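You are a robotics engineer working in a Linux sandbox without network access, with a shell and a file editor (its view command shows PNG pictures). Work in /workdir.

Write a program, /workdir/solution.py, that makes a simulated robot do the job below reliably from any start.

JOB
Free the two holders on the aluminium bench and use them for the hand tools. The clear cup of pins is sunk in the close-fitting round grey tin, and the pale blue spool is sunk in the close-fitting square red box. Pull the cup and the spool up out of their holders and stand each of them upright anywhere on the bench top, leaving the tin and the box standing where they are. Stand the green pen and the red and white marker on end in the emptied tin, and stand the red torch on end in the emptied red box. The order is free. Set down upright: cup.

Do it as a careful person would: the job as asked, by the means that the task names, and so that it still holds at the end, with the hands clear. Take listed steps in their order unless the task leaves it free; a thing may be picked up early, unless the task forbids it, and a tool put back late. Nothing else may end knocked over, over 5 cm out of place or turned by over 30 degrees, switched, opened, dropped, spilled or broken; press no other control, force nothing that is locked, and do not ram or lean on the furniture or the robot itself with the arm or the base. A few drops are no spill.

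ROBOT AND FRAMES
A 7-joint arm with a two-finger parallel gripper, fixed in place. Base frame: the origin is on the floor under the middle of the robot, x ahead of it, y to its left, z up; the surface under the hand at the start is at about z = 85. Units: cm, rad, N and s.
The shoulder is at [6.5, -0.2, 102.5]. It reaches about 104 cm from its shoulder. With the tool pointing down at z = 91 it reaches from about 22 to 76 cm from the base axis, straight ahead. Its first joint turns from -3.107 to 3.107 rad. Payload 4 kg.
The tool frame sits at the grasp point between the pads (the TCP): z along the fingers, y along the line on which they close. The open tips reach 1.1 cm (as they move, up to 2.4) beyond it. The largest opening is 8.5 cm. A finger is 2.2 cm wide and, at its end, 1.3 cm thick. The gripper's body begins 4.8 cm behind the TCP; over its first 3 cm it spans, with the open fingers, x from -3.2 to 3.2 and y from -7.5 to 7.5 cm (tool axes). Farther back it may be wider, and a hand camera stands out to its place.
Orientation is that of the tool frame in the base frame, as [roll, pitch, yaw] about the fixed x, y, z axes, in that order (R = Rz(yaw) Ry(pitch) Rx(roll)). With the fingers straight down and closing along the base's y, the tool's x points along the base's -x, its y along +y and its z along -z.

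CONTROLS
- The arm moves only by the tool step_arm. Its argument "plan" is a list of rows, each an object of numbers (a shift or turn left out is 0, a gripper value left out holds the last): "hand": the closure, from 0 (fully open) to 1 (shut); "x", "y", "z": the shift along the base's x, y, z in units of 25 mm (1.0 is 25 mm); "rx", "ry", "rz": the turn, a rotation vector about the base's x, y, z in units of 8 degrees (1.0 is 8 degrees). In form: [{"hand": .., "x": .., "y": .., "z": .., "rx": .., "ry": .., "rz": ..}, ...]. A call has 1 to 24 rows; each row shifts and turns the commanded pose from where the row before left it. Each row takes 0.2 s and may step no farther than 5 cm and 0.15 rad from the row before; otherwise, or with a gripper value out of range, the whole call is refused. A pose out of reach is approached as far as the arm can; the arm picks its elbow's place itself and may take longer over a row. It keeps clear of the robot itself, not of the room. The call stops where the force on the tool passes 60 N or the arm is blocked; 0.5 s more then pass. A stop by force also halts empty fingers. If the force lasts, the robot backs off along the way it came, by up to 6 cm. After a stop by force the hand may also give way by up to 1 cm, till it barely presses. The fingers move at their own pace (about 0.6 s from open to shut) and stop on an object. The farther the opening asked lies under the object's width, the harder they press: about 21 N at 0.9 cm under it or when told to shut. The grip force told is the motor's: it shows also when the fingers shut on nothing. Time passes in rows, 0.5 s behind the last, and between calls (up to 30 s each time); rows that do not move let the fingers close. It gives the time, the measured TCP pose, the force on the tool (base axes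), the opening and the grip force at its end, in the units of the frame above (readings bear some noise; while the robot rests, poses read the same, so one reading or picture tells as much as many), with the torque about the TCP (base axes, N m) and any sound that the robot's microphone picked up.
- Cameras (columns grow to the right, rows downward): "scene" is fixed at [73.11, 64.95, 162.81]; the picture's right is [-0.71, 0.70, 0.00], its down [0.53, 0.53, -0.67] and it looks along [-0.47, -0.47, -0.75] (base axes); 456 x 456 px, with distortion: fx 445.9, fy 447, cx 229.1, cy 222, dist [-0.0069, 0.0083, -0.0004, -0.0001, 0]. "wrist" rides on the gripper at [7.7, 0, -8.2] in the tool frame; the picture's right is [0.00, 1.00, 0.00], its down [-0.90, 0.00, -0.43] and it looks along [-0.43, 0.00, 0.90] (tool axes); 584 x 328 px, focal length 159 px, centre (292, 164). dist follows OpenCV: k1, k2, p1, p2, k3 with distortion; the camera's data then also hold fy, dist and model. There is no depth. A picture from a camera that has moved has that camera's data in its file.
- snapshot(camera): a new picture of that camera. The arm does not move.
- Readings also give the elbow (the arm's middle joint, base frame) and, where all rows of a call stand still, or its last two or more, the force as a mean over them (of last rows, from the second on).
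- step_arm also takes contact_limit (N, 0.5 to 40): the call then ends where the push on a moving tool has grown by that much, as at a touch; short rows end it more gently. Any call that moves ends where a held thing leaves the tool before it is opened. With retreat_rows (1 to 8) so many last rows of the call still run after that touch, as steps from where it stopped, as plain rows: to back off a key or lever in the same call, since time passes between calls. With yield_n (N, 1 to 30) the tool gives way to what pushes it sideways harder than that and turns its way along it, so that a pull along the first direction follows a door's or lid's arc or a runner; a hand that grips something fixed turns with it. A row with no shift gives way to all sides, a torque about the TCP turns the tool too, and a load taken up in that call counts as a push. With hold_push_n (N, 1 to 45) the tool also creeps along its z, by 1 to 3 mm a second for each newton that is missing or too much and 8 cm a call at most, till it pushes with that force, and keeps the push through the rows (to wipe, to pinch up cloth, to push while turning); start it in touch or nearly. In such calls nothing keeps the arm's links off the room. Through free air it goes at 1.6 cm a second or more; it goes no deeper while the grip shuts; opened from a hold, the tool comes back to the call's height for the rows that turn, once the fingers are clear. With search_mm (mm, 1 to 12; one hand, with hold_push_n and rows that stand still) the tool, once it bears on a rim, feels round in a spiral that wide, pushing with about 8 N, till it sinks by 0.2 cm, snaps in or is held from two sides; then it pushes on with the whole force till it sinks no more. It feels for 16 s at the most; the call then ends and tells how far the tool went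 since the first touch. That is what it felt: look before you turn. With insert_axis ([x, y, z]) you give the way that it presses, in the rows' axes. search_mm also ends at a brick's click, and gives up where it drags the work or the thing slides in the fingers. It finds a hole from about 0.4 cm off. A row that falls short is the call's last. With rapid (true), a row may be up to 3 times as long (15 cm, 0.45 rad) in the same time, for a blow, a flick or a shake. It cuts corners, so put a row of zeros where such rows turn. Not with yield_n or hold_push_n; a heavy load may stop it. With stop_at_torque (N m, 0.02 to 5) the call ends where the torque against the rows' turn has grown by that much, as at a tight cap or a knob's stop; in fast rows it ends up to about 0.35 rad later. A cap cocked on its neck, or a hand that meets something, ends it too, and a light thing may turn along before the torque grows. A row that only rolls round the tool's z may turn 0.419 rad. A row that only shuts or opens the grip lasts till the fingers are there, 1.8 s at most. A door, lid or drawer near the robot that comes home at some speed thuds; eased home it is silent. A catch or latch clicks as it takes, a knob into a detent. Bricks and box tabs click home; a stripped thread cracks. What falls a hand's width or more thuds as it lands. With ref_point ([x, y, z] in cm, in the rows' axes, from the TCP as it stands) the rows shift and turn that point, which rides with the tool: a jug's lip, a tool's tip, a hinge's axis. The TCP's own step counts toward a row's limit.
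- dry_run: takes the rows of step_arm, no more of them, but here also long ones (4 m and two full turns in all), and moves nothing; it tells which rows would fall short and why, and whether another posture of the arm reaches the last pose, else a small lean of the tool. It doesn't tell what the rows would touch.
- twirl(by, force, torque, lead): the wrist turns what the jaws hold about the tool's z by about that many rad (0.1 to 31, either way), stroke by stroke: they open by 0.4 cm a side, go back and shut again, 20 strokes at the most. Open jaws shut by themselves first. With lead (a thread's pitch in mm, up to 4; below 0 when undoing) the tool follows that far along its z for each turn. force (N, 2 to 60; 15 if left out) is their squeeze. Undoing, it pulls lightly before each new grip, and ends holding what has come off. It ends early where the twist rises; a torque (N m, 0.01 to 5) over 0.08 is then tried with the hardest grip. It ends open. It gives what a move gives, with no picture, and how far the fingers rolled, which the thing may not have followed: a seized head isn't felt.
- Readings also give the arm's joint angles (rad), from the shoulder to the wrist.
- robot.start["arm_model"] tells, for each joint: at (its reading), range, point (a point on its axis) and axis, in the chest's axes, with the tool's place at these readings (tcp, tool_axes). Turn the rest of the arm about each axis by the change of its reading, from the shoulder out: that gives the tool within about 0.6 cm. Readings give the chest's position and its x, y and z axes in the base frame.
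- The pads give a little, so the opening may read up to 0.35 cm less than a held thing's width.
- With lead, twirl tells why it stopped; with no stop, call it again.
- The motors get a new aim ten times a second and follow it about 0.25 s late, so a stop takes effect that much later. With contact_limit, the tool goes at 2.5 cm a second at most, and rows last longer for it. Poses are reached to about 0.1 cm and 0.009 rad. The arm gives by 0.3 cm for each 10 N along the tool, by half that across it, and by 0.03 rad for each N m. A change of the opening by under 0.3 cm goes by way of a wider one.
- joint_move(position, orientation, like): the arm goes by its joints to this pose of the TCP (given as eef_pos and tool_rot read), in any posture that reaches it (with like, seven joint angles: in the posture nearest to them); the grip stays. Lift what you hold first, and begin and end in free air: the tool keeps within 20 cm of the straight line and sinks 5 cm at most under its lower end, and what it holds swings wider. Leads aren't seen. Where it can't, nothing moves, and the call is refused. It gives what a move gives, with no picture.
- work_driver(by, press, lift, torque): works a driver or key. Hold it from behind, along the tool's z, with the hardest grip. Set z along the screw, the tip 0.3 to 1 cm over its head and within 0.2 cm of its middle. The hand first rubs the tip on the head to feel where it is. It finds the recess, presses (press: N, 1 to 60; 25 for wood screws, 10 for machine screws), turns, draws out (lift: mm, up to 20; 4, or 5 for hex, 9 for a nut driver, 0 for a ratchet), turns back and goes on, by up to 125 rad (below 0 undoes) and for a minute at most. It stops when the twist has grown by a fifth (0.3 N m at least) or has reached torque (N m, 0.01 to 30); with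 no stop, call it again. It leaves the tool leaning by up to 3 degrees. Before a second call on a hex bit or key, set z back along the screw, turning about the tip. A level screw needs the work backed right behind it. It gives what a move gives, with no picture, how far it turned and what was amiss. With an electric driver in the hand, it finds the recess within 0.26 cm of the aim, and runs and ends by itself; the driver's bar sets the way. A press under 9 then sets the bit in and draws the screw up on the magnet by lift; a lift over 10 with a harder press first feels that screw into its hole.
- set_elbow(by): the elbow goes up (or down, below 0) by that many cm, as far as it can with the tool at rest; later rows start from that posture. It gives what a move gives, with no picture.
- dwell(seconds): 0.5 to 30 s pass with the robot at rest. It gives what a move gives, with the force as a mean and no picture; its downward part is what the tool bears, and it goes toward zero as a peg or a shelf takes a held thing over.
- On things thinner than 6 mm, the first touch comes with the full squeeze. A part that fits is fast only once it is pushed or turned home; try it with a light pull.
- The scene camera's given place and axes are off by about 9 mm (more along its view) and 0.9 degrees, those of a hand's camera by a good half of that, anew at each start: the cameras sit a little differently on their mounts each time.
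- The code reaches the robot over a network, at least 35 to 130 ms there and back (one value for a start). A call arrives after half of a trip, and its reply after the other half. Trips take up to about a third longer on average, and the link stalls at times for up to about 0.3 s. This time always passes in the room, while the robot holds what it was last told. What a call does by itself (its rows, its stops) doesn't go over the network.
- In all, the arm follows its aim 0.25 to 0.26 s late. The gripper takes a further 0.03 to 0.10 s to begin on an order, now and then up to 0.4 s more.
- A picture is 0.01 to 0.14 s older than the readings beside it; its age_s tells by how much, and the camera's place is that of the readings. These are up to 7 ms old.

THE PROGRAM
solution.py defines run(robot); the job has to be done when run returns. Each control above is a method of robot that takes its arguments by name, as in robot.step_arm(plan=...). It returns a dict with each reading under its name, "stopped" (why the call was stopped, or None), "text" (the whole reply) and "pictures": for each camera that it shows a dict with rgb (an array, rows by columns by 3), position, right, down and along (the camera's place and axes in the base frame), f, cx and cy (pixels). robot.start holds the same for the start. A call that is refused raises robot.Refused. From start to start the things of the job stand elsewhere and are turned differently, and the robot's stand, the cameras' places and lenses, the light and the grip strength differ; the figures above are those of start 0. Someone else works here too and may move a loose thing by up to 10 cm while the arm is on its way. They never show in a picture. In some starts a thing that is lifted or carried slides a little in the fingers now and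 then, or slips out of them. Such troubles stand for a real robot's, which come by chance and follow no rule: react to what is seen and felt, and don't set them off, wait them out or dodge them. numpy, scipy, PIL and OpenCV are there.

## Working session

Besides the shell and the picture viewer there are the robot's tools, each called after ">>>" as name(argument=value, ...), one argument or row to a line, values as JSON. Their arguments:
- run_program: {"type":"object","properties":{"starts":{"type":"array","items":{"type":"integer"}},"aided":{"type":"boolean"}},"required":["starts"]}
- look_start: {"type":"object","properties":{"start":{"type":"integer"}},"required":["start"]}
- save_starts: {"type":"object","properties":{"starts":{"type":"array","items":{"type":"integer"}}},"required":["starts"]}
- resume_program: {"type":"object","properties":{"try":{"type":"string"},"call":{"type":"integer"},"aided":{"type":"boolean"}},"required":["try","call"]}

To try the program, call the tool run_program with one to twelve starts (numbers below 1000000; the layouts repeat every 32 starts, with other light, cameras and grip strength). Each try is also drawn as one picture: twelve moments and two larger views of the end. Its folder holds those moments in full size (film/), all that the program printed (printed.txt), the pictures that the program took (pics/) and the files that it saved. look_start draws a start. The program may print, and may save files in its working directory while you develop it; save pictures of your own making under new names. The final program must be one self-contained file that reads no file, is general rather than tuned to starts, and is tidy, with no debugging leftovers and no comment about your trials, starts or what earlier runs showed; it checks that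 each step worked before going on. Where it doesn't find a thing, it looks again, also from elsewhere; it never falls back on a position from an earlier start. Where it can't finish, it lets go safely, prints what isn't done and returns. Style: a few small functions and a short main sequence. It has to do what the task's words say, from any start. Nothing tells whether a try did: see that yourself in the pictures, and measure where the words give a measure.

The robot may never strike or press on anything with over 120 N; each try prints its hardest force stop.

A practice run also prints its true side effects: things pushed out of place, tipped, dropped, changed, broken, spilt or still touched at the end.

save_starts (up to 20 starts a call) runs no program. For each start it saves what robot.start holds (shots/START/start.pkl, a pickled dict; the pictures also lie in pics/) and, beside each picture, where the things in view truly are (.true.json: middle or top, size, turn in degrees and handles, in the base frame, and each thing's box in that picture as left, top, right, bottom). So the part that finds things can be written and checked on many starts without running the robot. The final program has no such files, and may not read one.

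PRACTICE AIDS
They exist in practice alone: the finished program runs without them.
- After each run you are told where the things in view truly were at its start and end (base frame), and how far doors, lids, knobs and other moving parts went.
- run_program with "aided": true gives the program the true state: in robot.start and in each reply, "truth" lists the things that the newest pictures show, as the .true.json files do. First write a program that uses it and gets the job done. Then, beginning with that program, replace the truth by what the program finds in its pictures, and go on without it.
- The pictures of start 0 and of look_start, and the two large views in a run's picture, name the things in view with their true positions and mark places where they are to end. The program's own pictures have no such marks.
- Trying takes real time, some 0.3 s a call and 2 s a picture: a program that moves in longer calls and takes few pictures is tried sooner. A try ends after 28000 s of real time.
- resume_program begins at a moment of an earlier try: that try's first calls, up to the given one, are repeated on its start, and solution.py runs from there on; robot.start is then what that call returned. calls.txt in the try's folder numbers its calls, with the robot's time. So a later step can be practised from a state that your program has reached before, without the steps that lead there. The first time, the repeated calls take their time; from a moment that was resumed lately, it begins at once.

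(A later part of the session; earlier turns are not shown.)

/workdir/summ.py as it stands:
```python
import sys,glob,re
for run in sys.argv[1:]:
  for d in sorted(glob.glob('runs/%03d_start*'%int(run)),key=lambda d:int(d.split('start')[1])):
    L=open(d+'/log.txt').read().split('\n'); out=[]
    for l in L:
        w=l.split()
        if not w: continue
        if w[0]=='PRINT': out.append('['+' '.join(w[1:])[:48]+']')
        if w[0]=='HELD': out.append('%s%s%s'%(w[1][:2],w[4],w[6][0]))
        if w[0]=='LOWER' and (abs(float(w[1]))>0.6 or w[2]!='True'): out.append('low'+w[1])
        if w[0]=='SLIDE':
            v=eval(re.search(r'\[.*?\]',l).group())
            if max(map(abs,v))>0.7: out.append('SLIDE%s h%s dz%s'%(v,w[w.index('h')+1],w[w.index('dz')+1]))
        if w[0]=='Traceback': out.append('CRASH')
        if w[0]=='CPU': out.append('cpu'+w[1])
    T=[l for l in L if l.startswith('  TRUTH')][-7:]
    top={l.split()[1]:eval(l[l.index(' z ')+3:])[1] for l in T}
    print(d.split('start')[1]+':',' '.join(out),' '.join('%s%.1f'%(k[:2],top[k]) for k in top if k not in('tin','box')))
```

```bash
cd /workdir && python summ.py 13; for s in 22 8; do echo == $s; head -60 runs/013_start$s/log.txt | cut -c1-190; done
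```

```text
3: cu0- low0.89 [spool: the box was not found] [spool: the box was not found] [spool: the box was not found] [spool: the box was not found] [spool: the box was not found] [spool: the box was not found] [spool: the box was not found] [spool: the box was not found] [Not done] cpu87 cu93.5 sp94.9 to89.4 pe86.0 ma86.8
4: cu0- sp0- to30d pe20u ma30u [Done.] cpu37 cu93.5 sp94.5 to102.1 pe99.5 ma98.9
5: cu0- sp0- to0- pe30d ma0- [pen: the pen was not found] [Done.] cpu43 cu93.5 sp94.5 to102.1 pe99.5 ma98.9
6: cu0- sp0- to10d pe30d ma30u [Done.] cpu36 cu93.5 sp94.5 to102.1 pe99.4 ma98.9
7: cu0- [cup: the arm fell short] cu0- sp0- to10d pe20d ma29d [marker: it slipped out of the fingers] [pen: the pen was not found] ma30d SLIDE[5.6, -0.2, 3.2] h6.6 dz6.8 low-2.59 [marker: it did not reach the bottom of the tin] ma15d [marker: it lies too close to something and is mo] ma15d [marker: it lies too close to something and is mo] [marker: the arm fell short] [marker: the fingers met something] [Not done] cpu82 cu93.5 sp94.5 to102.1 pe99.5 ma87.1
8: cu0- sp10d [spool: the arm fell short] [spool: the box was not found] [spool: the arm fell short] [spool: the box was not found] [spool: the box was not found] [spool: the arm fell short] [spool: the box was not found] [spool: the box was not found] [Not done] cpu104 cu93.5 sp94.5 to89.4 pe86.0 ma86.8
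9: cu0- sp0- to30d [pen: the pen was not found] pe10u [pen: it slipped out of the fingers] pe10u ma30d [marker: it lies too close to something and is mo] ma15d [marker: it lies too close to something and is mo] ma15d [marker: it lies too close to something and is mo] ma15u [marker: it lies too close to something and is mo] ma15d [marker: it lies too close to something and is mo] ma15u [marker: it lies too close to something and is mo] [Not done] cpu79 cu93.5 sp94.5 to102.1 pe99.5 ma86.8
12: cu0- [spool: the box was not found] [spool: the box was not found] [spool: the box was not found] [spool: the box was not found] [spool: the box was not found] [spool: the box was not found] [spool: the box was not found] [spool: the box was not found] [Not done] cpu85 cu93.5 sp94.9 to89.4 pe86.0 ma86.8
18: cu1- [spool: the box was not found] sp0- [torch: the torch was not found] to20d pe20d [marker: the marker was not found] ma15u [marker: it slipped out of the fingers] ma15u [marker: it lies too close to something and is mo] ma0- [Done.] cpu81 cu93.5 sp94.5 to102.1 pe99.5 ma98.9
22: cu0- [cup: the arm fell short] [cup: the fingers did not close on it] [cup: the fingers did not close on it] [cup: the fingers did not close on it] [cup: the fingers did not close on it] [cup: the fingers did not close on it] [cup: the fingers did not close on it] [cup: the fingers did not close on it] [Not done] cpu82 cu92.3 sp94.9 to89.4 pe86.2 ma86.8
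23: cu10u [spool: the box was not found] [spool: the box was not found] [spool: the box was not found] [spool: the box was not found] [spool: the box was not found] [spool: the box was not found] sp20u [spool: the arm fell short] [spool: the box was not found] [Not done] cpu89 cu93.5 sp92.2 to89.4 pe86.0 ma86.8
28: cu0- sp0- to0- pe30u ma30d [torch: the torch was not found] [Done.] cpu41 cu93.5 sp94.5 to102.1 pe99.4 ma98.9
== 22
     grip 0.00 t1 [35.8, 11.7, 120.7] w 8.49 F [0.0, 0.0, 0.0] q [2.2, -0.3, 1.3, 1.3, 0.3, 1.9, 2.4]  
     join 0 t4 [38.0, 12.0, 126.0] w 8.49 F [1.0, 1.0, 0.0] q [1.5, -0.1, 0.9, 1.3, 0.2, 1.7, 1.6]  LIKE 0.05
     join 0 t7 [45.8, 12.2, 124.3] w 8.49 F [0.0, 0.0, -0.0] q [0.8, 0.1, 0.4, 1.2, 0.1, 1.6, 0.8]  LIKE 0.01
     join 0 t10 [56.3, 5.0, 118.0] w 8.49 F [1.0, 1.0, -0.0] q [0.1, 0.3, 0.0, 1.1, -0.0, 1.5, 0.0]  LIKE 0.00
     CAL [-0.53, -0.05, 1.32] 0.88
     join 0 t13 [30.2, 20.0, 118.0] w 8.49 F [0.0, 0.0, 0.0] q [0.6, -0.2, -0.0, 1.6, -0.0, 1.4, 0.0]  LIKE 0.05
     CAL [-0.77, -0.29, 0.69] 0.53
     join 0 t16 [21.0, 43.7, 118.0] w 8.49 F [-0.0, -0.0, -1.0] q [1.2, 0.2, -0.0, 1.3, 0.0, 1.5, 0.0]  LIKE 0.02
     CAL [-0.52, -0.19, 1.32] 0.82
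  FIND tin look 2 n 3 [36.7, 41.5, -0.1] fit 1.00 err [0.3, 0.1] 0 
  FIND box look 2 n 3 [52.4, 35.7, 0.8] fit 0.49 err [0.41, -0.03] 1 
  FIND torch look 2 n 3 [60.0, 6.7, 2.2] fit 0.73 err [0.34, -0.4] 0 
  FIND pen look 2 n 3 [28.0, 53.4, 4.2] fit 0.48 err [2.38, 3.31] -3 
  FIND marker look 2 n 3 [20.1, 57.3, 4.5] fit 0.69 err [0.47, 0.4] 0 
     join 0 t28 [26.2, 43.9, 114.2] w 8.49 F [0.0, -0.0, 0.0] q [1.1, 0.3, -0.0, 1.2, 0.0, 1.5, 0.8]  LIKE 0.03
     join 0 t31 [31.6, 43.1, 110.3] w 8.49 F [0.0, -1.0, 1.0] q [1.0, 0.4, -0.1, 1.2, 0.0, 1.5, 1.6]  LIKE 0.06
     join 0 t34 [36.7, 41.5, 106.2] w 8.49 F [-0.0, 1.0, -1.0] q [0.9, 0.5, -0.0, 1.1, 0.0, 1.5, 2.5]  LIKE 0.03
     grip 0.00 t35 [36.7, 41.5, 106.2] w 8.49 F [-0.0, -1.0, 0.0] q [0.9, 0.5, -0.0, 1.1, 0.0, 1.5, 2.5]  
     CAL [-0.31, -0.07, 1.37] 0.86
  FIND tin look 3 n 1 [36.2, 41.3, -0.0] fit 1.00 err [-0.16, -0.14] 0 
     grip 0.00 t37 [36.7, 41.5, 106.2] w 8.49 F [-1.0, 0.0, 0.0] q [0.9, 0.5, -0.0, 1.1, 0.0, 1.5, 2.5]  
     step 2 t40 [36.3, 41.4, 98.7] w 8.49 F [0.0, -0.0, -0.0] q [0.9, 0.5, -0.0, 1.3, 0.0, 1.3, 2.5]  
     CAL [-0.31, -0.06, 1.34] 0.80
  FIND tin look 4 n 1 [36.2, 41.3, -0.1] fit 0.88 err [-0.15, -0.13] 0 
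     step 1 t42 [36.2, 41.3, 97.3] w 8.49 F [0.0, 0.0, 0.0] q [0.9, 0.5, -0.0, 1.4, 0.0, 1.2, 2.5]  
     step 11 t45 [36.2, 41.2, 94.0] w 8.49 F [1.0, -1.0, 1.0] q [0.9, 0.6, -0.0, 1.4, 0.0, 1.1, 2.5]  
     grip 1.00 t46 [36.2, 41.2, 94.0] w 6.16 F [1.0, 0.0, 0.0] q [0.9, 0.6, -0.0, 1.4, 0.0, 1.1, 2.5]  
  HELD cup 6.16 tilt 0 cam -
     step 12 t49 [36.1, 41.2, 103.8] w 6.16 F [-0.0, -0.0, -0.0] q [0.9, 0.5, -0.0, 1.2, 0.0, 1.4, 2.5]  
     join 0 t50 [35.3, 40.1, 114.3] w 6.16 F [0.0, -0.0, -0.0] q [0.9, 0.3, -0.1, 1.2, 0.0, 1.4, 2.5]  LIKE 0.03
  REFUSED joint_move it found no way there; nothing moved [0.9, 0.9, 0.0, 0.7, -0.1, 2.1, 2.4]
     step 6 t52 [35.0, 38.6, 105.7] w 6.16 F [-0.0, -1.0, -1.0] q [0.9, 0.8, 0.0, 0.7, -0.1, 2.0, 2.4]  
  REFUSED joint_move it found no way there; nothing moved [0.9, 1.4, 0.1, 0.1, -0.1, 2.8, 2.4]
     step 6 t53 [35.0, 38.5, 105.5] w 6.16 F [0.0, -1.0, -1.0] q [0.9, 0.8, -0.1, 0.7, -0.0, 2.1, 2.4]  
  PRINT cup: the arm fell short
     dwel 0 t56 [35.0, 38.5, 105.5] w 6.16 F [-0.0, -1.0, 0.0] q [0.9, 0.8, -0.1, 0.7, -0.0, 2.1, 2.4]  
     step 1 t56 [35.0, 38.5, 105.8] w 6.16 F [-0.0, 0.0, -2.0] q [0.9, 0.8, -0.1, 0.7, -0.0, 2.1, 2.4]  
     join 0 t58 [34.6, 38.1, 110.1] w 6.16 F [0.0, 0.0, -0.0] q [0.9, 0.7, -0.1, 0.7, -0.0, 2.0, 2.4]  LIKE 0.02
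  REFUSED joint_move it found no way there; nothing moved [0.9, 1.6, 0.1, 0.1, -0.1, 2.8, 2.4]
     step 8 t59 [34.4, 37.7, 109.1] w 6.16 F [0.0, 1.0, 0.0] q [0.8, 0.7, -0.4, 0.8, 0.1, 2.1, 2.3]  
     grip 0.00 t60 [34.4, 37.7, 109.2] w 8.5 F [-1.0, -1.0, 1.0] q [0.8, 0.7, -0.4, 0.8, 0.1, 2.1, 2.3]  
     join 0 t63 [33.5, 38.7, 109.9] w 8.5 F [-0.0, 0.0, 1.0] q [0.8, 0.5, -0.2, 1.0, 0.1, 1.8, 1.5]  LIKE 0.04
     join 0 t66 [33.2, 38.5, 110.8] w 8.5 F [1.0, 0.0, -0.0] q [0.9, 0.4, -0.1, 1.2, 0.0, 1.5, 0.8]  LIKE 0.02
     join 0 t69 [33.3, 37.4, 112.0] w 8.5 F [-0.0, 0.0, 1.0] q [0.9, 0.2, 0.0, 1.5, -0.0, 1.3, 0.0]  LIKE 0.01
     CAL [-0.5, -0.12, 1.36] 0.83
     join 0 t72 [35.0, 12.0, 112.0] w 8.5 F [-0.0, 0.0, 0.0] q [0.4, -0.2, 0.0, 1.8, -0.0, 1.3, 0.0]  LIKE 0.02
     CAL [-0.5, -0.05, 1.31] 0.70
     join 0 t75 [55.5, -10.0, 112.0] w 8.5 F [0.0, 0.0, 0.0] q [-0.2, 0.3, 0.0, 1.3, -0.0, 1.3, 0.0]  LIKE 0.03
     CAL [-0.47, -0.01, 1.35] 0.91
  FIND tin look 7 n 3 [36.9, 41.4, -0.0] fit 0.98 err [0.48, -0.04] 0 
  FIND box look 7 n 3 [52.7, 35.2, 0.8] fit 0.47 err [0.71, -0.5] 0 
  FIND torch look 7 n 3 [60.1, 6.6, 2.2] fit 0.74 err [0.37, -0.49] 1 
  FIND pen look 7 n 3 [26.2, 50.1, 4.2] fit 0.74 err [0.63, 0.01] 0 
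  FIND marker look 7 n 3 [20.3, 57.2, 4.5] fit 0.77 err [0.67, 0.33] 1 
     join 0 t88 [56.3, 9.0, 110.0] w 8.5 F [0.0, 0.0, -1.0] q [0.2, 0.4, -0.0, 1.3, 0.0, 1.4, 0.8]  LIKE 0.03
     join 0 t91 [49.7, 27.0, 108.1] w 8.5 F [0.0, 0.0, -0.0] q [0.5, 0.4, -0.0, 1.2, 0.0, 1.4, 1.6]  LIKE 0.03
     join 0 t94 [36.8, 41.3, 106.2] w 8.5 F [0.0, 0.0, -0.0] q [0.9, 0.5, -0.0, 1.1, 0.0, 1.5, 2.5]  LIKE 0.01
     grip 0.00 t95 [36.9, 41.3, 106.2] w 8.5 F [-1.0, -1.0, -1.0] q [0.9, 0.5, -0.0, 1.1, 0.0, 1.5, 2.5]  
  FIND tin look 8 n 1 [36.2, 41.3, -0.0] fit 0.99 err [-0.22, -0.1] 0 
     grip 0.00 t96 [36.9, 41.3, 106.2] w 8.5 F [-0.0, 0.0, 0.0] q [0.9, 0.5, -0.0, 1.1, 0.0, 1.5, 2.5]  
== 8
     grip 0.00 t1 [20.8, 31.3, 111.1] w 8.53 F [1.0, -0.0, 0.0] q [1.1, 0.1, -0.0, 1.6, 0.0, 1.5, 2.0]  
     join 0 t4 [21.2, 35.6, 113.2] w 8.53 F [-0.0, 0.0, -0.0] q [1.2, 0.1, 0.0, 1.5, -0.0, 1.5, 1.4]  LIKE 0.01
     join 0 t6 [21.2, 39.7, 115.5] w 8.53 F [0.0, 0.0, -0.0] q [1.2, 0.1, 0.0, 1.4, -0.0, 1.5, 0.7]  LIKE 0.02
     join 0 t9 [21.0, 43.7, 118.0] w 8.53 F [0.0, 0.0, -1.0] q [1.3, 0.2, 0.1, 1.3, -0.0, 1.5, 0.0]  LIKE 0.06
     CAL [-0.29, 0.1, -0.77] 0.85
     join 0 t12 [30.2, 19.9, 118.0] w 8.53 F [0.0, -0.0, -0.0] q [0.7, -0.2, 0.0, 1.6, -0.0, 1.5, 0.0]  LIKE 0.01
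     CAL [-0.23, 0.24, -0.81] 0.62
     join 0 t15 [56.2, 5.0, 117.9] w 8.53 F [0.0, 0.0, -0.0] q [0.1, 0.3, 0.0, 1.1, -0.0, 1.5, 0.0]  LIKE 0.01
     CAL [-0.26, 0.23, -0.77] 0.84
  FIND tin look 2 n 3 [52.2, 38.6, -0.0] fit 0.95 err [-0.21, 0.34] 0 
  FIND box look 2 n 3 [67.8, 33.3, 0.8] fit 0.48 err [-0.05, 0.67] -0 
  FIND torch look 2 n 3 [62.4, 17.0, 3.5] fit 0.85 err [0.47, 0.59] 1 
  FIND pen look 2 n 3 [16.4, 52.9, 4.0] fit 0.83 err [-0.09, 0.2] 1 
  FIND marker look 2 n 3 [25.8, 37.3, 3.9] fit 0.88 err [0.1, 0.3] 0 
     join 0 t27 [52.2, 38.7, 106.2] w 8.53 F [0.0, 0.0, -0.0] q [0.7, 0.8, -0.0, 0.7, 0.0, 1.7, 0.6]  LIKE 0.03
     grip 0.00 t28 [52.2, 38.6, 106.2] w 8.53 F [-0.0, 0.0, -2.0] q [0.7, 0.8, -0.0, 0.7, 0.0, 1.7, 0.6]  
     CAL [-0.3, 0.13, -0.76] 0.90
  FIND tin look 3 n 1 [52.4, 38.3, -0.1] fit 0.77 err [-0.02, 0.01] 0 
     grip 0.00 t29 [52.2, 38.6, 106.2] w 8.53 F [0.0, 1.0, -0.0] q [0.7, 0.8, -0.0, 0.7, 0.0, 1.7, 0.6]  
     step 2 t33 [52.3, 38.4, 98.6] w 8.53 F [0.0, -0.0, -1.0] q [0.7, 0.8, -0.0, 0.9, 0.0, 1.5, 0.6]  
     CAL [-0.29, 0.11, -0.78] 0.89
  FIND tin look 4 n 1 [52.4, 38.5, -0.0] fit 0.80 err [-0.03, 0.17] 0 
     step 1 t34 [52.3, 38.4, 97.2] w 8.53 F [0.0, 1.0, 0.0] q [0.7, 0.8, -0.0, 1.0, 0.0, 1.4, 0.6]  
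     step 11 t37 [52.4, 38.5, 94.1] w 8.53 F [1.0, 1.0, -0.0] q [0.7, 0.8, -0.0, 1.0, 0.0, 1.3, 0.6]  
     grip 1.00 t39 [52.4, 38.5, 94.2] w 6.15 F [0.0, 0.0, -0.0] q [0.7, 0.8, -0.0, 1.0, 0.0, 1.3, 0.6]  
  HELD cup 6.15 tilt 0 cam -
     step 12 t42 [52.4, 38.5, 103.7] w 6.15 F [0.0, -1.0, -1.0] q [0.7, 0.8, -0.0, 0.8, 0.0, 1.6, 0.6]  
     join 0 t43 [52.3, 38.5, 105.5] w 6.15 F [-0.0, -0.0, -1.0] q [0.7, 0.7, -0.1, 0.8, 0.0, 1.6, 0.6]  LIKE 0.00
     join 0 t45 [42.0, 55.1, 103.6] w 6.15 F [-1.0, -0.0, -1.0] q [1.0, 1.1, -0.1, 0.1, 0.1, 2.0, 0.6]  LIKE 0.07
     join 0 t46 [42.3, 55.7, 102.8] w 6.15 F [0.0, -1.0, 0.0] q [1.0, 1.1, -0.1, 0.0, 0.1, 2.0, 0.6]  LIKE 0.07
     step 16 t50 [42.3, 55.8, 96.6] w 6.15 F [0.0, 0.0, -0.0] q [1.0, 1.0, 0.0, 0.5, -0.0, 1.6, 0.6]  
     step 24 t54 [42.4, 55.8, 93.8] w 6.15 F [0.0, 0.0, -0.0] q [1.0, 1.0, 0.0, 0.6, -0.0, 1.5, 0.6] stopped in row 17: the force on the tool changed by as much  
  LOWER 0.10 True
     grip 0.00 t55 [42.4, 55.8, 93.8] w 8.54 F [1.0, -1.0, 0.0] q [1.0, 1.0, 0.0, 0.6, -0.0, 1.5, 0.6]  
     step 4 t56 [42.3, 55.7, 98.7] w 8.54 F [0.0, -1.0, 0.0] q [1.0, 1.0, 0.0, 0.4, -0.0, 1.7, 0.6]  
     step 2 t57 [40.8, 53.3, 104.8] w 8.54 F [0.0, -1.0, -0.0] q [1.0, 0.9, 0.0, 0.4, -0.0, 1.8, 0.6]  
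     CAL [-0.25, 0.08, -0.76] 0.72
  FIND tin look 5 n 1 [52.4, 38.7, -0.1] fit 0.76 err [-0.03, 0.44] 0 
  TRUTH cup [42.4, 55.6, 89.3] yaw -28.0 tilt 0 z [85.0, 93.5]
  TRUTH tin [52.4, 38.3, 88.5] yaw -45.0 tilt 0 z [85.0, 92.0]
     join 0 t62 [54.1, 43.9, 105.3] w 8.54 F [-0.0, 0.0, 0.0] q [0.8, 0.9, -0.1, 0.5, 0.1, 1.7, 1.5]  LIKE 0.06
     join 0 t65 [64.8, 31.4, 106.0] w 8.54 F [0.0, 1.0, -1.0] q [0.5, 0.9, -0.0, 0.5, 0.1, 1.7, 2.3]  LIKE 0.03
     grip 0.00 t66 [64.8, 31.4, 106.0] w 8.54 F [0.0, -0.0, 1.0] q [0.5, 0.9, -0.0, 0.5, 0.1, 1.7, 2.3]  
     CAL [-0.12, 0.12, -0.87] 0.87
  FIND box look 6 n 1 [67.8, 32.4, 0.8] fit 0.68 err [-0.13, -0.16] 0 
     grip 0.00 t68 [64.8, 31.4, 106.0] w 8.54 F [-1.0, 0.0, -0.0] q [0.5, 0.9, -0.0, 0.5, 0.1, 1.7, 2.3]  
     step 2 t72 [67.8, 32.5, 98.3] w 8.54 F [0.0, 1.0, 0.0] q [0.5, 1.0, -0.0, 0.5, 0.2, 1.5, 2.3]  
     CAL [-0.16, 0.1, -0.82] 0.92
  FIND box look 7 n 1 [67.9, 32.5, 0.8] fit 0.69 err [-0.04, -0.1] 2 
     step 1 t75 [67.9, 32.5, 97.1] w 8.54 F [-0.0, -1.0, 0.0] q [0.5, 1.0, -0.0, 0.6, 0.2, 1.5, 2.3]  
     step 11 t78 [67.8, 32.4, 94.0] w 8.54 F [-0.0, 0.0, 0.0] q [0.5, 1.0, -0.0, 0.7, 0.2, 1.4, 2.3]  
     grip 1.00 t79 [67.8, 32.4, 94.2] w 6.68 F [-0.0, -0.0, 2.0] q [0.5, 1.0, -0.0, 0.7, 0.2, 1.4, 2.3]  
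  HELD spool 6.68 tilt 10 cam dn
     step 11 t82 [67.8, 32.4, 102.2] w 6.68 F [0.0, 0.0, -1.0] q [0.5, 1.0, -0.0, 0.3, 0.2, 1.7, 2.4]  
     join 0 t83 [67.1, 32.2, 112.5] w 6.68 F [-0.0, 0.0, -2.0] q [0.5, 0.9, -0.0, 0.3, 0.2, 1.7, 2.4]  LIKE 0.01
  REFUSED joint_move it found no way there; nothing moved [0.7, 1.1, 0.5, 0.1, -0.4, 2.2, 2.3]
     step 5 t85 [52.0, 39.0, 100.8] w 6.68 F [1.0, -2.0, 6.0] q [0.7, 1.1, 0.0, 0.3, 0.0, 2.1, 2.2]  
  REFUSED joint_move it found no way there; nothing moved [0.7, 1.3, 0.5, 0.1, -0.4, 2.2, 2.3]
     step 4 t86 [52.4, 40.0, 100.9] w 6.68 F [1.0, -1.0, 6.0] q [0.7, 1.1, 0.0, 0.2, 0.0, 2.1, 2.2]  
  PRINT spool: the arm fell short
```

```bash
cd /workdir && for s in 7 9 23; do echo == $s; grep -v "CAL\|grip 0.00" runs/013_start$s/log.txt | grep -v "^     " | cut -c1-150 | head -75; done
```

```text
== 7
  FIND tin look 2 n 3 [42.7, 35.4, -0.1] fit 1.00 err [0.27, -0.04] 0 
  FIND box look 2 n 3 [57.9, 29.6, 0.6] fit 0.56 err [-0.09, -0.1] -8 
  FIND torch look 2 n 3 [31.0, 14.5, 3.4] fit 0.72 err [-0.03, -0.35] 1 
  FIND pen look 2 n 3 [29.3, 44.0, 4.6] fit 0.68 err [0.01, -0.43] 1 
  FIND marker look 2 n 3 [47.5, 54.9, 3.2] fit 0.63 err [-0.26, -0.59] -2 
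  FIND tin look 3 n 1 [42.5, 35.4, -0.0] fit 0.93 err [0.12, 0.05] 0 
  FIND tin look 4 n 1 [42.4, 35.4, -0.1] fit 0.79 err [-0.03, -0.0] 0 
  HELD cup 6.16 tilt 0 cam -
  REFUSED joint_move it found no way there; nothing moved [0.7, 1.2, 0.0, 0.1, -0.0, 2.5, 2.6]
  PRINT cup: the arm fell short
  REFUSED joint_move it found no way there; nothing moved [0.7, 1.2, 0.0, 0.1, -0.0, 2.5, 2.6]
  FIND tin look 7 n 3 [45.1, 32.8, -0.0] fit 0.95 err [0.14, -0.08] 0 
  FIND box look 7 n 3 [57.7, 29.3, 0.6] fit 0.41 err [-0.31, -0.43] -8 NONE
  FIND torch look 7 n 3 [31.0, 14.5, 3.4] fit 0.55 err [-0.03, -0.37] 1 
  FIND pen look 7 n 3 [29.4, 43.9, 4.6] fit 0.59 err [0.07, -0.52] 1 
  FIND marker look 7 n 3 [47.5, 54.5, 3.2] fit 0.67 err [-0.34, -1.01] -2 
  FIND tin look 8 n 1 [45.1, 32.9, -0.0] fit 0.81 err [0.08, 0.05] 0 
  FIND tin look 9 n 1 [44.9, 32.8, -0.0] fit 0.74 err [-0.12, -0.1] 0 
  HELD cup 6.05 tilt 0 cam -
  LOWER -0.21 True
  FIND tin look 10 n 1 [45.1, 32.7, 0.0] fit 0.59 err [0.07, -0.19] 0 
  TRUTH cup [54.7, 15.4, 89.3] yaw -74.0 tilt 0 z [85.0, 93.5]
  TRUTH tin [45.0, 32.9, 88.5] yaw -28.0 tilt 0 z [85.0, 92.0]
  FIND box look 11 n 1 [58.4, 29.7, 0.8] fit 0.66 err [0.37, -0.03] 1 
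  FIND box look 12 n 1 [58.3, 29.7, 0.8] fit 0.65 err [0.27, -0.03] 1 
  HELD spool 6.76 tilt 0 cam -
  LOWER 0.25 True
  FIND box look 13 n 1 [57.7, 29.9, 0.8] fit 0.41 err [-0.22, 0.17] 3 NONE
  TRUTH spool [67.9, 12.2, 89.7] yaw -68.0 tilt 0 z [85.0, 94.5]
  TRUTH box [57.9, 29.7, 87.9] yaw -45.0 tilt 0 z [85.0, 90.7]
  FIND torch look 14 n 1 [31.3, 14.9, 3.4] fit 0.92 err [0.27, -0.01] 1 
  FIND torch look 15 n 1 [31.2, 14.9, 3.4] fit 0.96 err [0.22, -0.03] 2 
  HELD torch 2.94 tilt 10 cam dn
  SLIDE torch [-0.0, 0.0, -0.3] h 4.5 dz -2.4 fit [-0.1, -0.4, 0.2] 0.77
  INHAND torch look 16 [-0.1, -0.4, 0.2] fit 0.77 true off before [-0.0, 0.0, -0.3] after [-0.1, 0.0, -0.6] tilt 0 est -1
  SLIDE torch [0.1, 0.0, -0.4] h 16.9 dz -0.0 fit [-0.0, -0.9, 0.4] 0.64
  INHAND torch look 17 [-0.0, -0.9, 0.4] fit 0.64 true off before [0.1, 0.0, -0.4] after [0.0, 0.0, -0.9] tilt 93 est 85
  LOWER -0.23 True
  STAND torch look 18 [0.2, 0.1, 0.3, -0.1] fit 0.77 True
  TRUTH torch [58.0, 29.9, 93.6] yaw -36.0 tilt 93 z [85.1, 102.1]
  TRUTH box [57.9, 29.7, 87.9] yaw -45.0 tilt 0 z [85.0, 90.7]
  FIND pen look 19 n 1 [29.5, 44.2, 4.6] fit 0.71 err [0.18, -0.16] 0 
  FIND pen look 20 n 1 [29.5, 44.2, 4.6] fit 0.65 err [0.17, -0.17] 0 
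  HELD pen 0.93 tilt 20 cam dn
  SLIDE pen [-0.2, 0.2, 0.1] h 1.1 dz -0.5 fit [0.2, -0.1, 0.0] 0.50
  INHAND pen look 21 [0.2, -0.1, 0.0] fit 0.50 true off before [-0.2, 0.2, 0.1] after [0.0, 0.2, -0.1] tilt 1 est 1
  SLIDE pen [-0.2, 0.1, 0.0] h 14.2 dz -0.3 fit [1.1, -2.5, -0.1] 0.70
  INHAND pen look 22 [1.1, -2.5, -0.1] fit 0.70 true off before [-0.2, 0.1, 0.0] after [0.3, 0.1, -1.3] tilt 81 est 85
  LOWER 0.21 True
  STAND pen look 23 [2.7, -1.6, 1.2, -0.7] fit 0.75 True
  TRUTH pen [48.1, 30.9, 92.4] yaw -29.0 tilt 79 z [85.3, 99.5]
  TRUTH tin [45.6, 32.6, 88.5] yaw -31.0 tilt 0 z [85.0, 92.0]
  FIND marker look 24 n 1 [48.1, 55.4, 3.2] fit 0.53 err [0.33, -0.08] 0 
  FIND marker look 25 n 1 [48.0, 55.4, 3.2] fit 0.59 err [0.23, -0.05] 1 
  HELD marker 1.99 tilt 29 cam dn
  PRINT marker: it slipped out of the fingers
  REFUSED joint_move it found no way there; nothing moved [1.5, 0.2, 0.0, 1.3, -0.0, 1.4, 0.0]
  FIND tin look 28 n 3 [45.8, 32.7, -0.1] fit 0.90 err [0.16, 0.11] 0 
  FIND box look 28 n 3 [58.0, 30.0, 0.8] fit 0.55 err [0.06, 0.29] 2 
  STAND torch look 28 [-0.1, 0.6, -0.4, 0.8] fit 0.77 True
  TRUTH torch [58.0, 29.9, 93.6] yaw -36.0 tilt 93 z [85.1, 102.1]
  TRUTH box [57.9, 29.7, 87.9] yaw -45.0 tilt 0 z [85.0, 90.7]
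  STAND pen look 28 [3.0, -1.5, -0.8, -0.4] fit 0.49 False
  TRUTH pen [48.1, 30.9, 92.4] yaw -29.0 tilt 79 z [85.3, 99.5]
  TRUTH tin [45.6, 32.6, 88.5] yaw -31.0 tilt 0 z [85.0, 92.0]
  FIND pen look 28 n 3 [3.0, -1.5, -0.8, -0.4] fit 0.49 err [-45.07, -32.44] -16 NONE
  STAND marker look 28 [2.7, -0.9, 0.2, -1.2] fit 0.33 False
  TRUTH marker [47.7, 55.3, 85.9] yaw -177.0 tilt 18 z [84.8, 87.1]
  TRUTH tin [45.6, 32.6, 88.5] yaw -31.0 tilt 0 z [85.0, 92.0]
  FIND marker look 28 n 3 [47.5, 54.7, 3.2] fit 0.42 err [-0.16, -0.58] 0 NONE
  PRINT pen: the pen was not found
  FIND tin look 31 n 3 [45.6, 32.3, -0.1] fit 0.97 err [0.02, -0.32] 0 
  FIND box look 31 n 3 [58.5, 29.6, 0.8] fit 0.54 err [0.62, -0.08] 2 
  STAND torch look 31 [-0.5, 0.9, -0.5, 1.0] fit 0.67 True
  TRUTH torch [58.0, 29.9, 93.6] yaw -36.0 tilt 93 z [85.1, 102.1]
== 9
  FIND tin look 2 n 3 [42.6, 35.7, -0.1] fit 0.98 err [0.16, 0.31] 0 
  FIND box look 2 n 3 [57.9, 30.4, 0.9] fit 0.55 err [-0.07, 0.67] 4 
  FIND torch look 2 n 3 [63.1, -4.7, 3.3] fit 0.58 err [0.45, 0.43] 1 
  FIND pen look 2 n 3 [0.0, 0.0, 0.0] fit -1.00 err [-25.7, -30.5] -82 NONE
  FIND marker look 2 n 3 [44.8, 61.0, 2.1] fit 0.69 err [-0.09, 0.37] 0 
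  FIND tin look 3 n 1 [42.5, 35.4, -0.1] fit 0.97 err [0.11, -0.02] 0 
  FIND tin look 4 n 1 [42.5, 35.2, -0.0] fit 0.72 err [0.11, -0.23] 0 
  HELD cup 6.2 tilt 0 cam -
  LOWER 0.11 True
  FIND tin look 5 n 1 [42.8, 35.3, -0.1] fit 0.34 err [0.37, -0.11] 0 NONE
  TRUTH cup [25.1, 45.2, 89.3] yaw -14.0 tilt 0 z [85.0, 93.5]
  TRUTH tin [42.4, 35.4, 88.5] yaw -45.0 tilt 0 z [85.0, 92.0]
  FIND box look 6 n 1 [57.9, 29.8, 0.8] fit 0.48 err [-0.08, 0.09] -1 
  FIND box look 7 n 1 [57.9, 29.7, 0.8] fit 0.58 err [-0.08, -0.03] -1 
  HELD spool 6.79 tilt 0 cam -
  LOWER 0.11 True
  FIND box look 8 n 1 [58.1, 29.3, 0.7] fit 0.64 err [0.19, -0.39] -4 
  TRUTH spool [65.0, 17.1, 89.7] yaw -49.0 tilt 0 z [85.0, 94.5]
  TRUTH box [57.9, 29.7, 87.9] yaw -45.0 tilt 0 z [85.0, 90.7]
  FIND torch look 9 n 1 [62.6, -5.0, 3.3] fit 0.87 err [-0.11, 0.07] 1 
  FIND torch look 10 n 1 [62.6, -5.0, 3.3] fit 0.96 err [-0.1, 0.09] 0 
  HELD torch 3.0 tilt 30 cam dn
  SLIDE torch [-0.2, 0.0, -0.2] h 4.5 dz -2.4 fit [0.1, 0.0, -0.2] 0.71
  INHAND torch look 11 [0.1, 0.0, -0.2] fit 0.71 true off before [-0.2, 0.0, -0.2] after [-0.2, 0.0, -0.0] tilt 0 est -4
  SLIDE torch [-0.2, 0.1, -0.2] h 17.0 dz -0.3 fit [-2.3, 1.1, -0.3] 0.63
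  INHAND torch look 12 [-2.3, 1.1, -0.3] fit 0.63 true off before [-0.2, 0.1, -0.2] after [-2.3, 0.1, 1.1] tilt 94 est 84
  LOWER -0.03 True
  STAND torch look 13 [0.1, 0.1, -0.1, -0.2] fit 0.55 True
  TRUTH torch [58.0, 29.3, 93.6] yaw 54.0 tilt 93 z [85.1, 102.1]
  TRUTH box [57.9, 29.7, 87.9] yaw -45.0 tilt 0 z [85.0, 90.7]
  PRINT pen: the pen was not found
  FIND tin look 16 n 3 [42.5, 35.8, -0.0] fit 0.99 err [0.08, 0.36] 0 
  FIND box look 16 n 3 [58.2, 30.0, 0.8] fit 0.66 err [0.26, 0.34] -1 
  STAND torch look 16 [-0.3, 0.0, -0.6, 0.2] fit 0.63 True
  TRUTH torch [58.0, 29.3, 93.6] yaw 54.0 tilt 93 z [85.1, 102.1]
  TRUTH box [57.9, 29.7, 87.9] yaw -45.0 tilt 0 z [85.0, 90.7]
  STAND pen look 16 [1.8, 1.7, 3.3, -0.7] fit 0.21 False
  TRUTH pen [25.7, 30.5, 85.5] yaw 82.0 tilt 0 z [85.0, 86.0]
  TRUTH tin [42.4, 35.4, 88.5] yaw -45.0 tilt 0 z [85.0, 92.0]
  FIND pen look 16 n 3 [25.6, 30.9, 1.4] fit 0.64 err [-0.09, 0.44] -1 
  STAND marker look 16 [1.6, 0.0, -1.0, -0.5] fit 0.00 False
  TRUTH marker [44.9, 60.6, 85.9] yaw 120.0 tilt 0 z [85.0, 86.8]
  TRUTH tin [42.4, 35.4, 88.5] yaw -45.0 tilt 0 z [85.0, 92.0]
  FIND marker look 16 n 3 [44.8, 61.3, 2.1] fit 0.90 err [-0.07, 0.69] -0 
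  FIND pen look 17 n 1 [25.6, 30.4, 1.4] fit 0.66 err [-0.14, -0.06] 0 
  FIND pen look 18 n 1 [25.5, 30.4, 1.4] fit 0.69 err [-0.19, -0.05] -0 
  HELD pen 0.98 tilt 10 cam up
  PRINT pen: it slipped out of the fingers
  REFUSED joint_move it found no way there; nothing moved [1.5, 0.2, 0.0, 1.3, -0.0, 1.5, 0.0]
  FIND tin look 21 n 3 [42.6, 35.8, -0.0] fit 0.99 err [0.21, 0.37] 0 
  FIND box look 21 n 3 [57.8, 30.2, 0.8] fit 0.57 err [-0.07, 0.48] 1 
  STAND torch look 21 [0.4, 0.6, 0.4, 1.0] fit 0.63 True
  TRUTH torch [58.0, 29.3, 93.6] yaw 54.0 tilt 93 z [85.1, 102.1]
  TRUTH box [57.9, 29.7, 87.9] yaw -45.0 tilt 0 z [85.0, 90.7]
  STAND pen look 21 [3.3, 0.4, 2.0, 2.6] fit 0.20 False
  TRUTH pen [25.5, 30.6, 85.5] yaw 82.0 tilt 18 z [84.9, 86.2]
  TRUTH tin [42.4, 35.4, 88.5] yaw -45.0 tilt 0 z [85.0, 92.0]
  FIND pen look 21 n 3 [25.4, 31.1, 1.4] fit 0.56 err [-0.09, 0.48] -1 
  STAND marker look 21 [2.0, -0.2, 1.5, 2.6] fit 0.16 False
  TRUTH marker [44.9, 60.6, 85.9] yaw 120.0 tilt 0 z [85.0, 86.8]
  TRUTH tin [42.4, 35.4, 88.5] yaw -45.0 tilt 0 z [85.0, 92.0]
  FIND marker look 21 n 3 [44.8, 61.0, 2.1] fit 0.66 err [-0.13, 0.38] -0 
  FIND pen look 22 n 1 [25.4, 30.7, 1.4] fit 0.57 err [-0.14, 0.1] -0 
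  FIND pen look 23 n 1 [25.4, 30.6, 1.4] fit 0.57 err [-0.13, -0.02] 1 
  HELD pen 0.92 tilt 10 cam up
  SLIDE pen [-0.1, -0.1, -0.1] h 1.4 dz -0.7 fit [-0.1, -0.0, 0.0] 0.56
  INHAND pen look 24 [-0.1, -0.0, 0.0] fit 0.56 true off before [-0.1, -0.1, -0.1] after [-0.1, -0.1, -0.1] tilt 19 est -0
  SLIDE pen [-0.1, -0.1, -0.0] h 14.2 dz 0.0 fit [0.5, 1.3, 0.0] 0.45
  INHAND pen look 25 [0.5, 1.3, 0.0] fit 0.45 true off before [-0.1, -0.1, -0.0] after [-0.5, -0.1, -0.7] tilt 81 est 89
  LOWER -0.06 True
  STAND pen look 26 [-1.6, 2.7, -1.1, 1.6] fit 0.79 True
  TRUTH pen [40.8, 38.8, 92.4] yaw 119.0 tilt 80 z [85.3, 99.5]
  TRUTH tin [42.1, 36.2, 88.5] yaw -42.0 tilt 0 z [85.0, 92.0]
  FIND marker look 27 n 1 [45.0, 60.3, 2.1] fit 0.50 err [0.13, -0.33] -0 
  FIND marker look 28 n 1 [44.9, 60.4, 2.1] fit 0.75 err [-0.04, -0.19] -0 
== 23
  FIND tin look 2 n 3 [55.2, 49.0, -0.1] fit 0.85 err [-0.3, 0.52] 0 
  FIND box look 2 n 3 [70.8, 43.4, 0.8] fit 0.44 err [-0.2, 0.62] 4 NONE
  FIND torch look 2 n 3 [55.9, 23.9, 0.2] fit 0.62 err [-0.19, 0.71] 1 
  FIND pen look 2 n 3 [0.0, 0.0, 0.0] fit -1.00 err [-37.0, -37.8] -66 NONE
  FIND marker look 2 n 3 [38.1, 63.2, 4.7] fit 0.60 err [-0.13, 1.01] 0 
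  FIND tin look 3 n 1 [55.7, 48.6, -0.0] fit 1.00 err [0.23, 0.09] 0 
  FIND tin look 4 n 1 [55.5, 48.5, -0.1] fit 0.73 err [0.0, -0.03] 0 
  HELD cup 6.14 tilt 10 cam up
  LOWER 0.11 True
  FIND tin look 5 n 1 [55.8, 48.8, -0.1] fit 0.99 err [0.29, 0.27] 0 
  TRUTH cup [47.0, 40.0, 89.3] yaw -45.0 tilt 0 z [85.0, 93.5]
  TRUTH tin [55.5, 48.5, 88.5] yaw -45.0 tilt 0 z [85.0, 92.0]
  PRINT spool: the box was not found
  FIND tin look 8 n 3 [55.5, 48.9, -0.0] fit 0.74 err [-0.05, 0.35] 0 
  FIND box look 8 n 3 [71.1, 43.4, 0.8] fit 0.27 err [0.12, 0.62] 1 NONE
  FIND torch look 8 n 3 [56.2, 23.6, 0.2] fit 0.59 err [0.1, 0.44] 1 
  STAND pen look 8 [-1.6, -3.0, 1.6, -2.4] fit 0.24 False
  TRUTH pen [37.0, 37.8, 85.5] yaw 66.0 tilt 0 z [85.0, 86.0]
  TRUTH tin [55.5, 48.5, 88.5] yaw -45.0 tilt 0 z [85.0, 92.0]
  FIND pen look 8 n 3 [36.9, 38.3, 1.2] fit 0.62 err [-0.08, 0.46] 0 
  STAND marker look 8 [1.1, -2.8, -0.4, 1.0] fit 0.03 False
  TRUTH marker [38.2, 62.2, 85.9] yaw -92.0 tilt 0 z [85.0, 86.8]
  TRUTH tin [55.5, 48.5, 88.5] yaw -45.0 tilt 0 z [85.0, 92.0]
  FIND marker look 8 n 3 [38.0, 62.9, 4.7] fit 0.70 err [-0.18, 0.7] 0 
  PRINT spool: the box was not found
  REFUSED joint_move it found no way there; nothing moved [1.5, 0.2, 0.0, 1.3, -0.0, 1.5, 0.0]
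  FIND tin look 11 n 3 [55.2, 49.1, -0.1] fit 0.92 err [-0.31, 0.6] 0 
  FIND box look 11 n 3 [70.7, 43.5, 0.8] fit 0.35 err [-0.34, 0.74] 0 NONE
  FIND torch look 11 n 3 [55.8, 24.0, 0.1] fit 0.67 err [-0.29, 0.76] -0 
  STAND pen look 11 [-0.5, -2.0, -0.0, 3.3] fit 0.21 False
  TRUTH pen [37.0, 37.8, 85.5] yaw 66.0 tilt 0 z [85.0, 86.0]
  TRUTH tin [55.5, 48.5, 88.5] yaw -45.0 tilt 0 z [85.0, 92.0]
  FIND pen look 11 n 3 [36.7, 38.4, 1.2] fit 0.54 err [-0.26, 0.63] 1 
  STAND marker look 11 [2.3, -2.0, 0.3, -1.7] fit 0.29 False
  TRUTH marker [38.2, 62.2, 85.9] yaw -92.0 tilt 0 z [85.0, 86.8]
  TRUTH tin [55.5, 48.5, 88.5] yaw -45.0 tilt 0 z [85.0, 92.0]
  FIND marker look 11 n 3 [38.0, 63.1, 4.7] fit 0.53 err [-0.25, 0.86] 0 
  PRINT spool: the box was not found
  REFUSED joint_move it found no way there; nothing moved [2.4, -0.0, 1.1, 1.4, 0.1, 1.4, -0.1]
  FIND tin look 14 n 3 [55.1, 49.1, 0.0] fit 0.82 err [-0.43, 0.57] 0 
  FIND box look 14 n 3 [70.7, 43.3, 0.9] fit 0.32 err [-0.26, 0.51] 6 NONE
  FIND torch look 14 n 3 [56.0, 23.9, 0.1] fit 0.63 err [-0.09, 0.71] 0 
  STAND pen look 14 [-0.6, -2.1, 2.5, 0.6] fit 0.18 False
  TRUTH pen [37.0, 37.8, 85.5] yaw 66.0 tilt 0 z [85.0, 86.0]
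  TRUTH tin [55.5, 48.5, 88.5] yaw -45.0 tilt 0 z [85.0, 92.0]
  FIND pen look 14 n 3 [-0.6, -2.1, 2.5, 0.6] fit 0.18 err [-37.59, -39.94] 80 NONE
  STAND marker look 14 [2.5, -1.6, 0.7, -1.1] fit 0.21 False
  TRUTH marker [38.2, 62.2, 85.9] yaw -92.0 tilt 0 z [85.0, 86.8]
  TRUTH tin [55.5, 48.5, 88.5] yaw -45.0 tilt 0 z [85.0, 92.0]
  FIND marker look 14 n 3 [38.0, 63.1, 4.7] fit 0.60 err [-0.2, 0.9] 1 
  PRINT spool: the box was not found
  FIND tin look 17 n 3 [55.3, 48.8, -0.0] fit 0.76 err [-0.19, 0.29] 0 
  FIND box look 17 n 3 [71.1, 43.3, 0.8] fit 0.27 err [0.11, 0.5] 1 NONE
  FIND torch look 17 n 3 [56.1, 23.7, 0.2] fit 0.61 err [-0.02, 0.55] 1 
  STAND pen look 17 [-1.5, -3.0, 1.7, -2.4] fit 0.26 False
  TRUTH pen [37.0, 37.8, 85.5] yaw 66.0 tilt 0 z [85.0, 86.0]
  TRUTH tin [55.5, 48.5, 88.5] yaw -45.0 tilt 0 z [85.0, 92.0]
  FIND pen look 17 n 3 [36.9, 38.2, 1.2] fit 0.62 err [-0.07, 0.45] 0 
  STAND marker look 17 [1.1, -2.8, -0.4, 0.7] fit 0.03 False
  TRUTH marker [38.2, 62.2, 85.9] yaw -92.0 tilt 0 z [85.0, 86.8]
  TRUTH tin [55.5, 48.5, 88.5] yaw -45.0 tilt 0 z [85.0, 92.0]
  FIND marker look 17 n 3 [38.0, 62.9, 4.7] fit 0.71 err [-0.18, 0.65] 0 
  PRINT spool: the box was not found
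  REFUSED joint_move it found no way there; nothing moved [1.5, 0.2, 0.0, 1.3, -0.0, 1.5, 0.0]
  FIND tin look 20 n 3 [55.2, 48.9, 0.1] fit 0.72 err [-0.28, 0.42] 0 
  FIND box look 20 n 3 [70.9, 43.1, 0.9] fit 0.31 err [-0.09, 0.35] 6 NONE
  FIND torch look 20 n 3 [55.5, 23.9, 0.1] fit 0.65 err [-0.64, 0.72] 0 
  STAND pen look 20 [-0.8, -2.3, 0.0, 3.0] fit 0.21 False
  TRUTH pen [37.0, 37.8, 85.5] yaw 66.0 tilt 0 z [85.0, 86.0]
  TRUTH tin [55.5, 48.5, 88.5] yaw -45.0 tilt 0 z [85.0, 92.0]
  FIND pen look 20 n 3 [36.9, 38.2, 1.2] fit 0.50 err [-0.09, 0.45] 1 
  STAND marker look 20 [2.0, -0.5, -0.1, -0.2] fit 0.34 False
  TRUTH marker [38.2, 62.2, 85.9] yaw -92.0 tilt 0 z [85.0, 86.8]
  TRUTH tin [55.5, 48.5, 88.5] yaw -45.0 tilt 0 z [85.0, 92.0]
  FIND marker look 20 n 3 [37.9, 63.0, 4.7] fit 0.59 err [-0.25, 0.8] -0 
```

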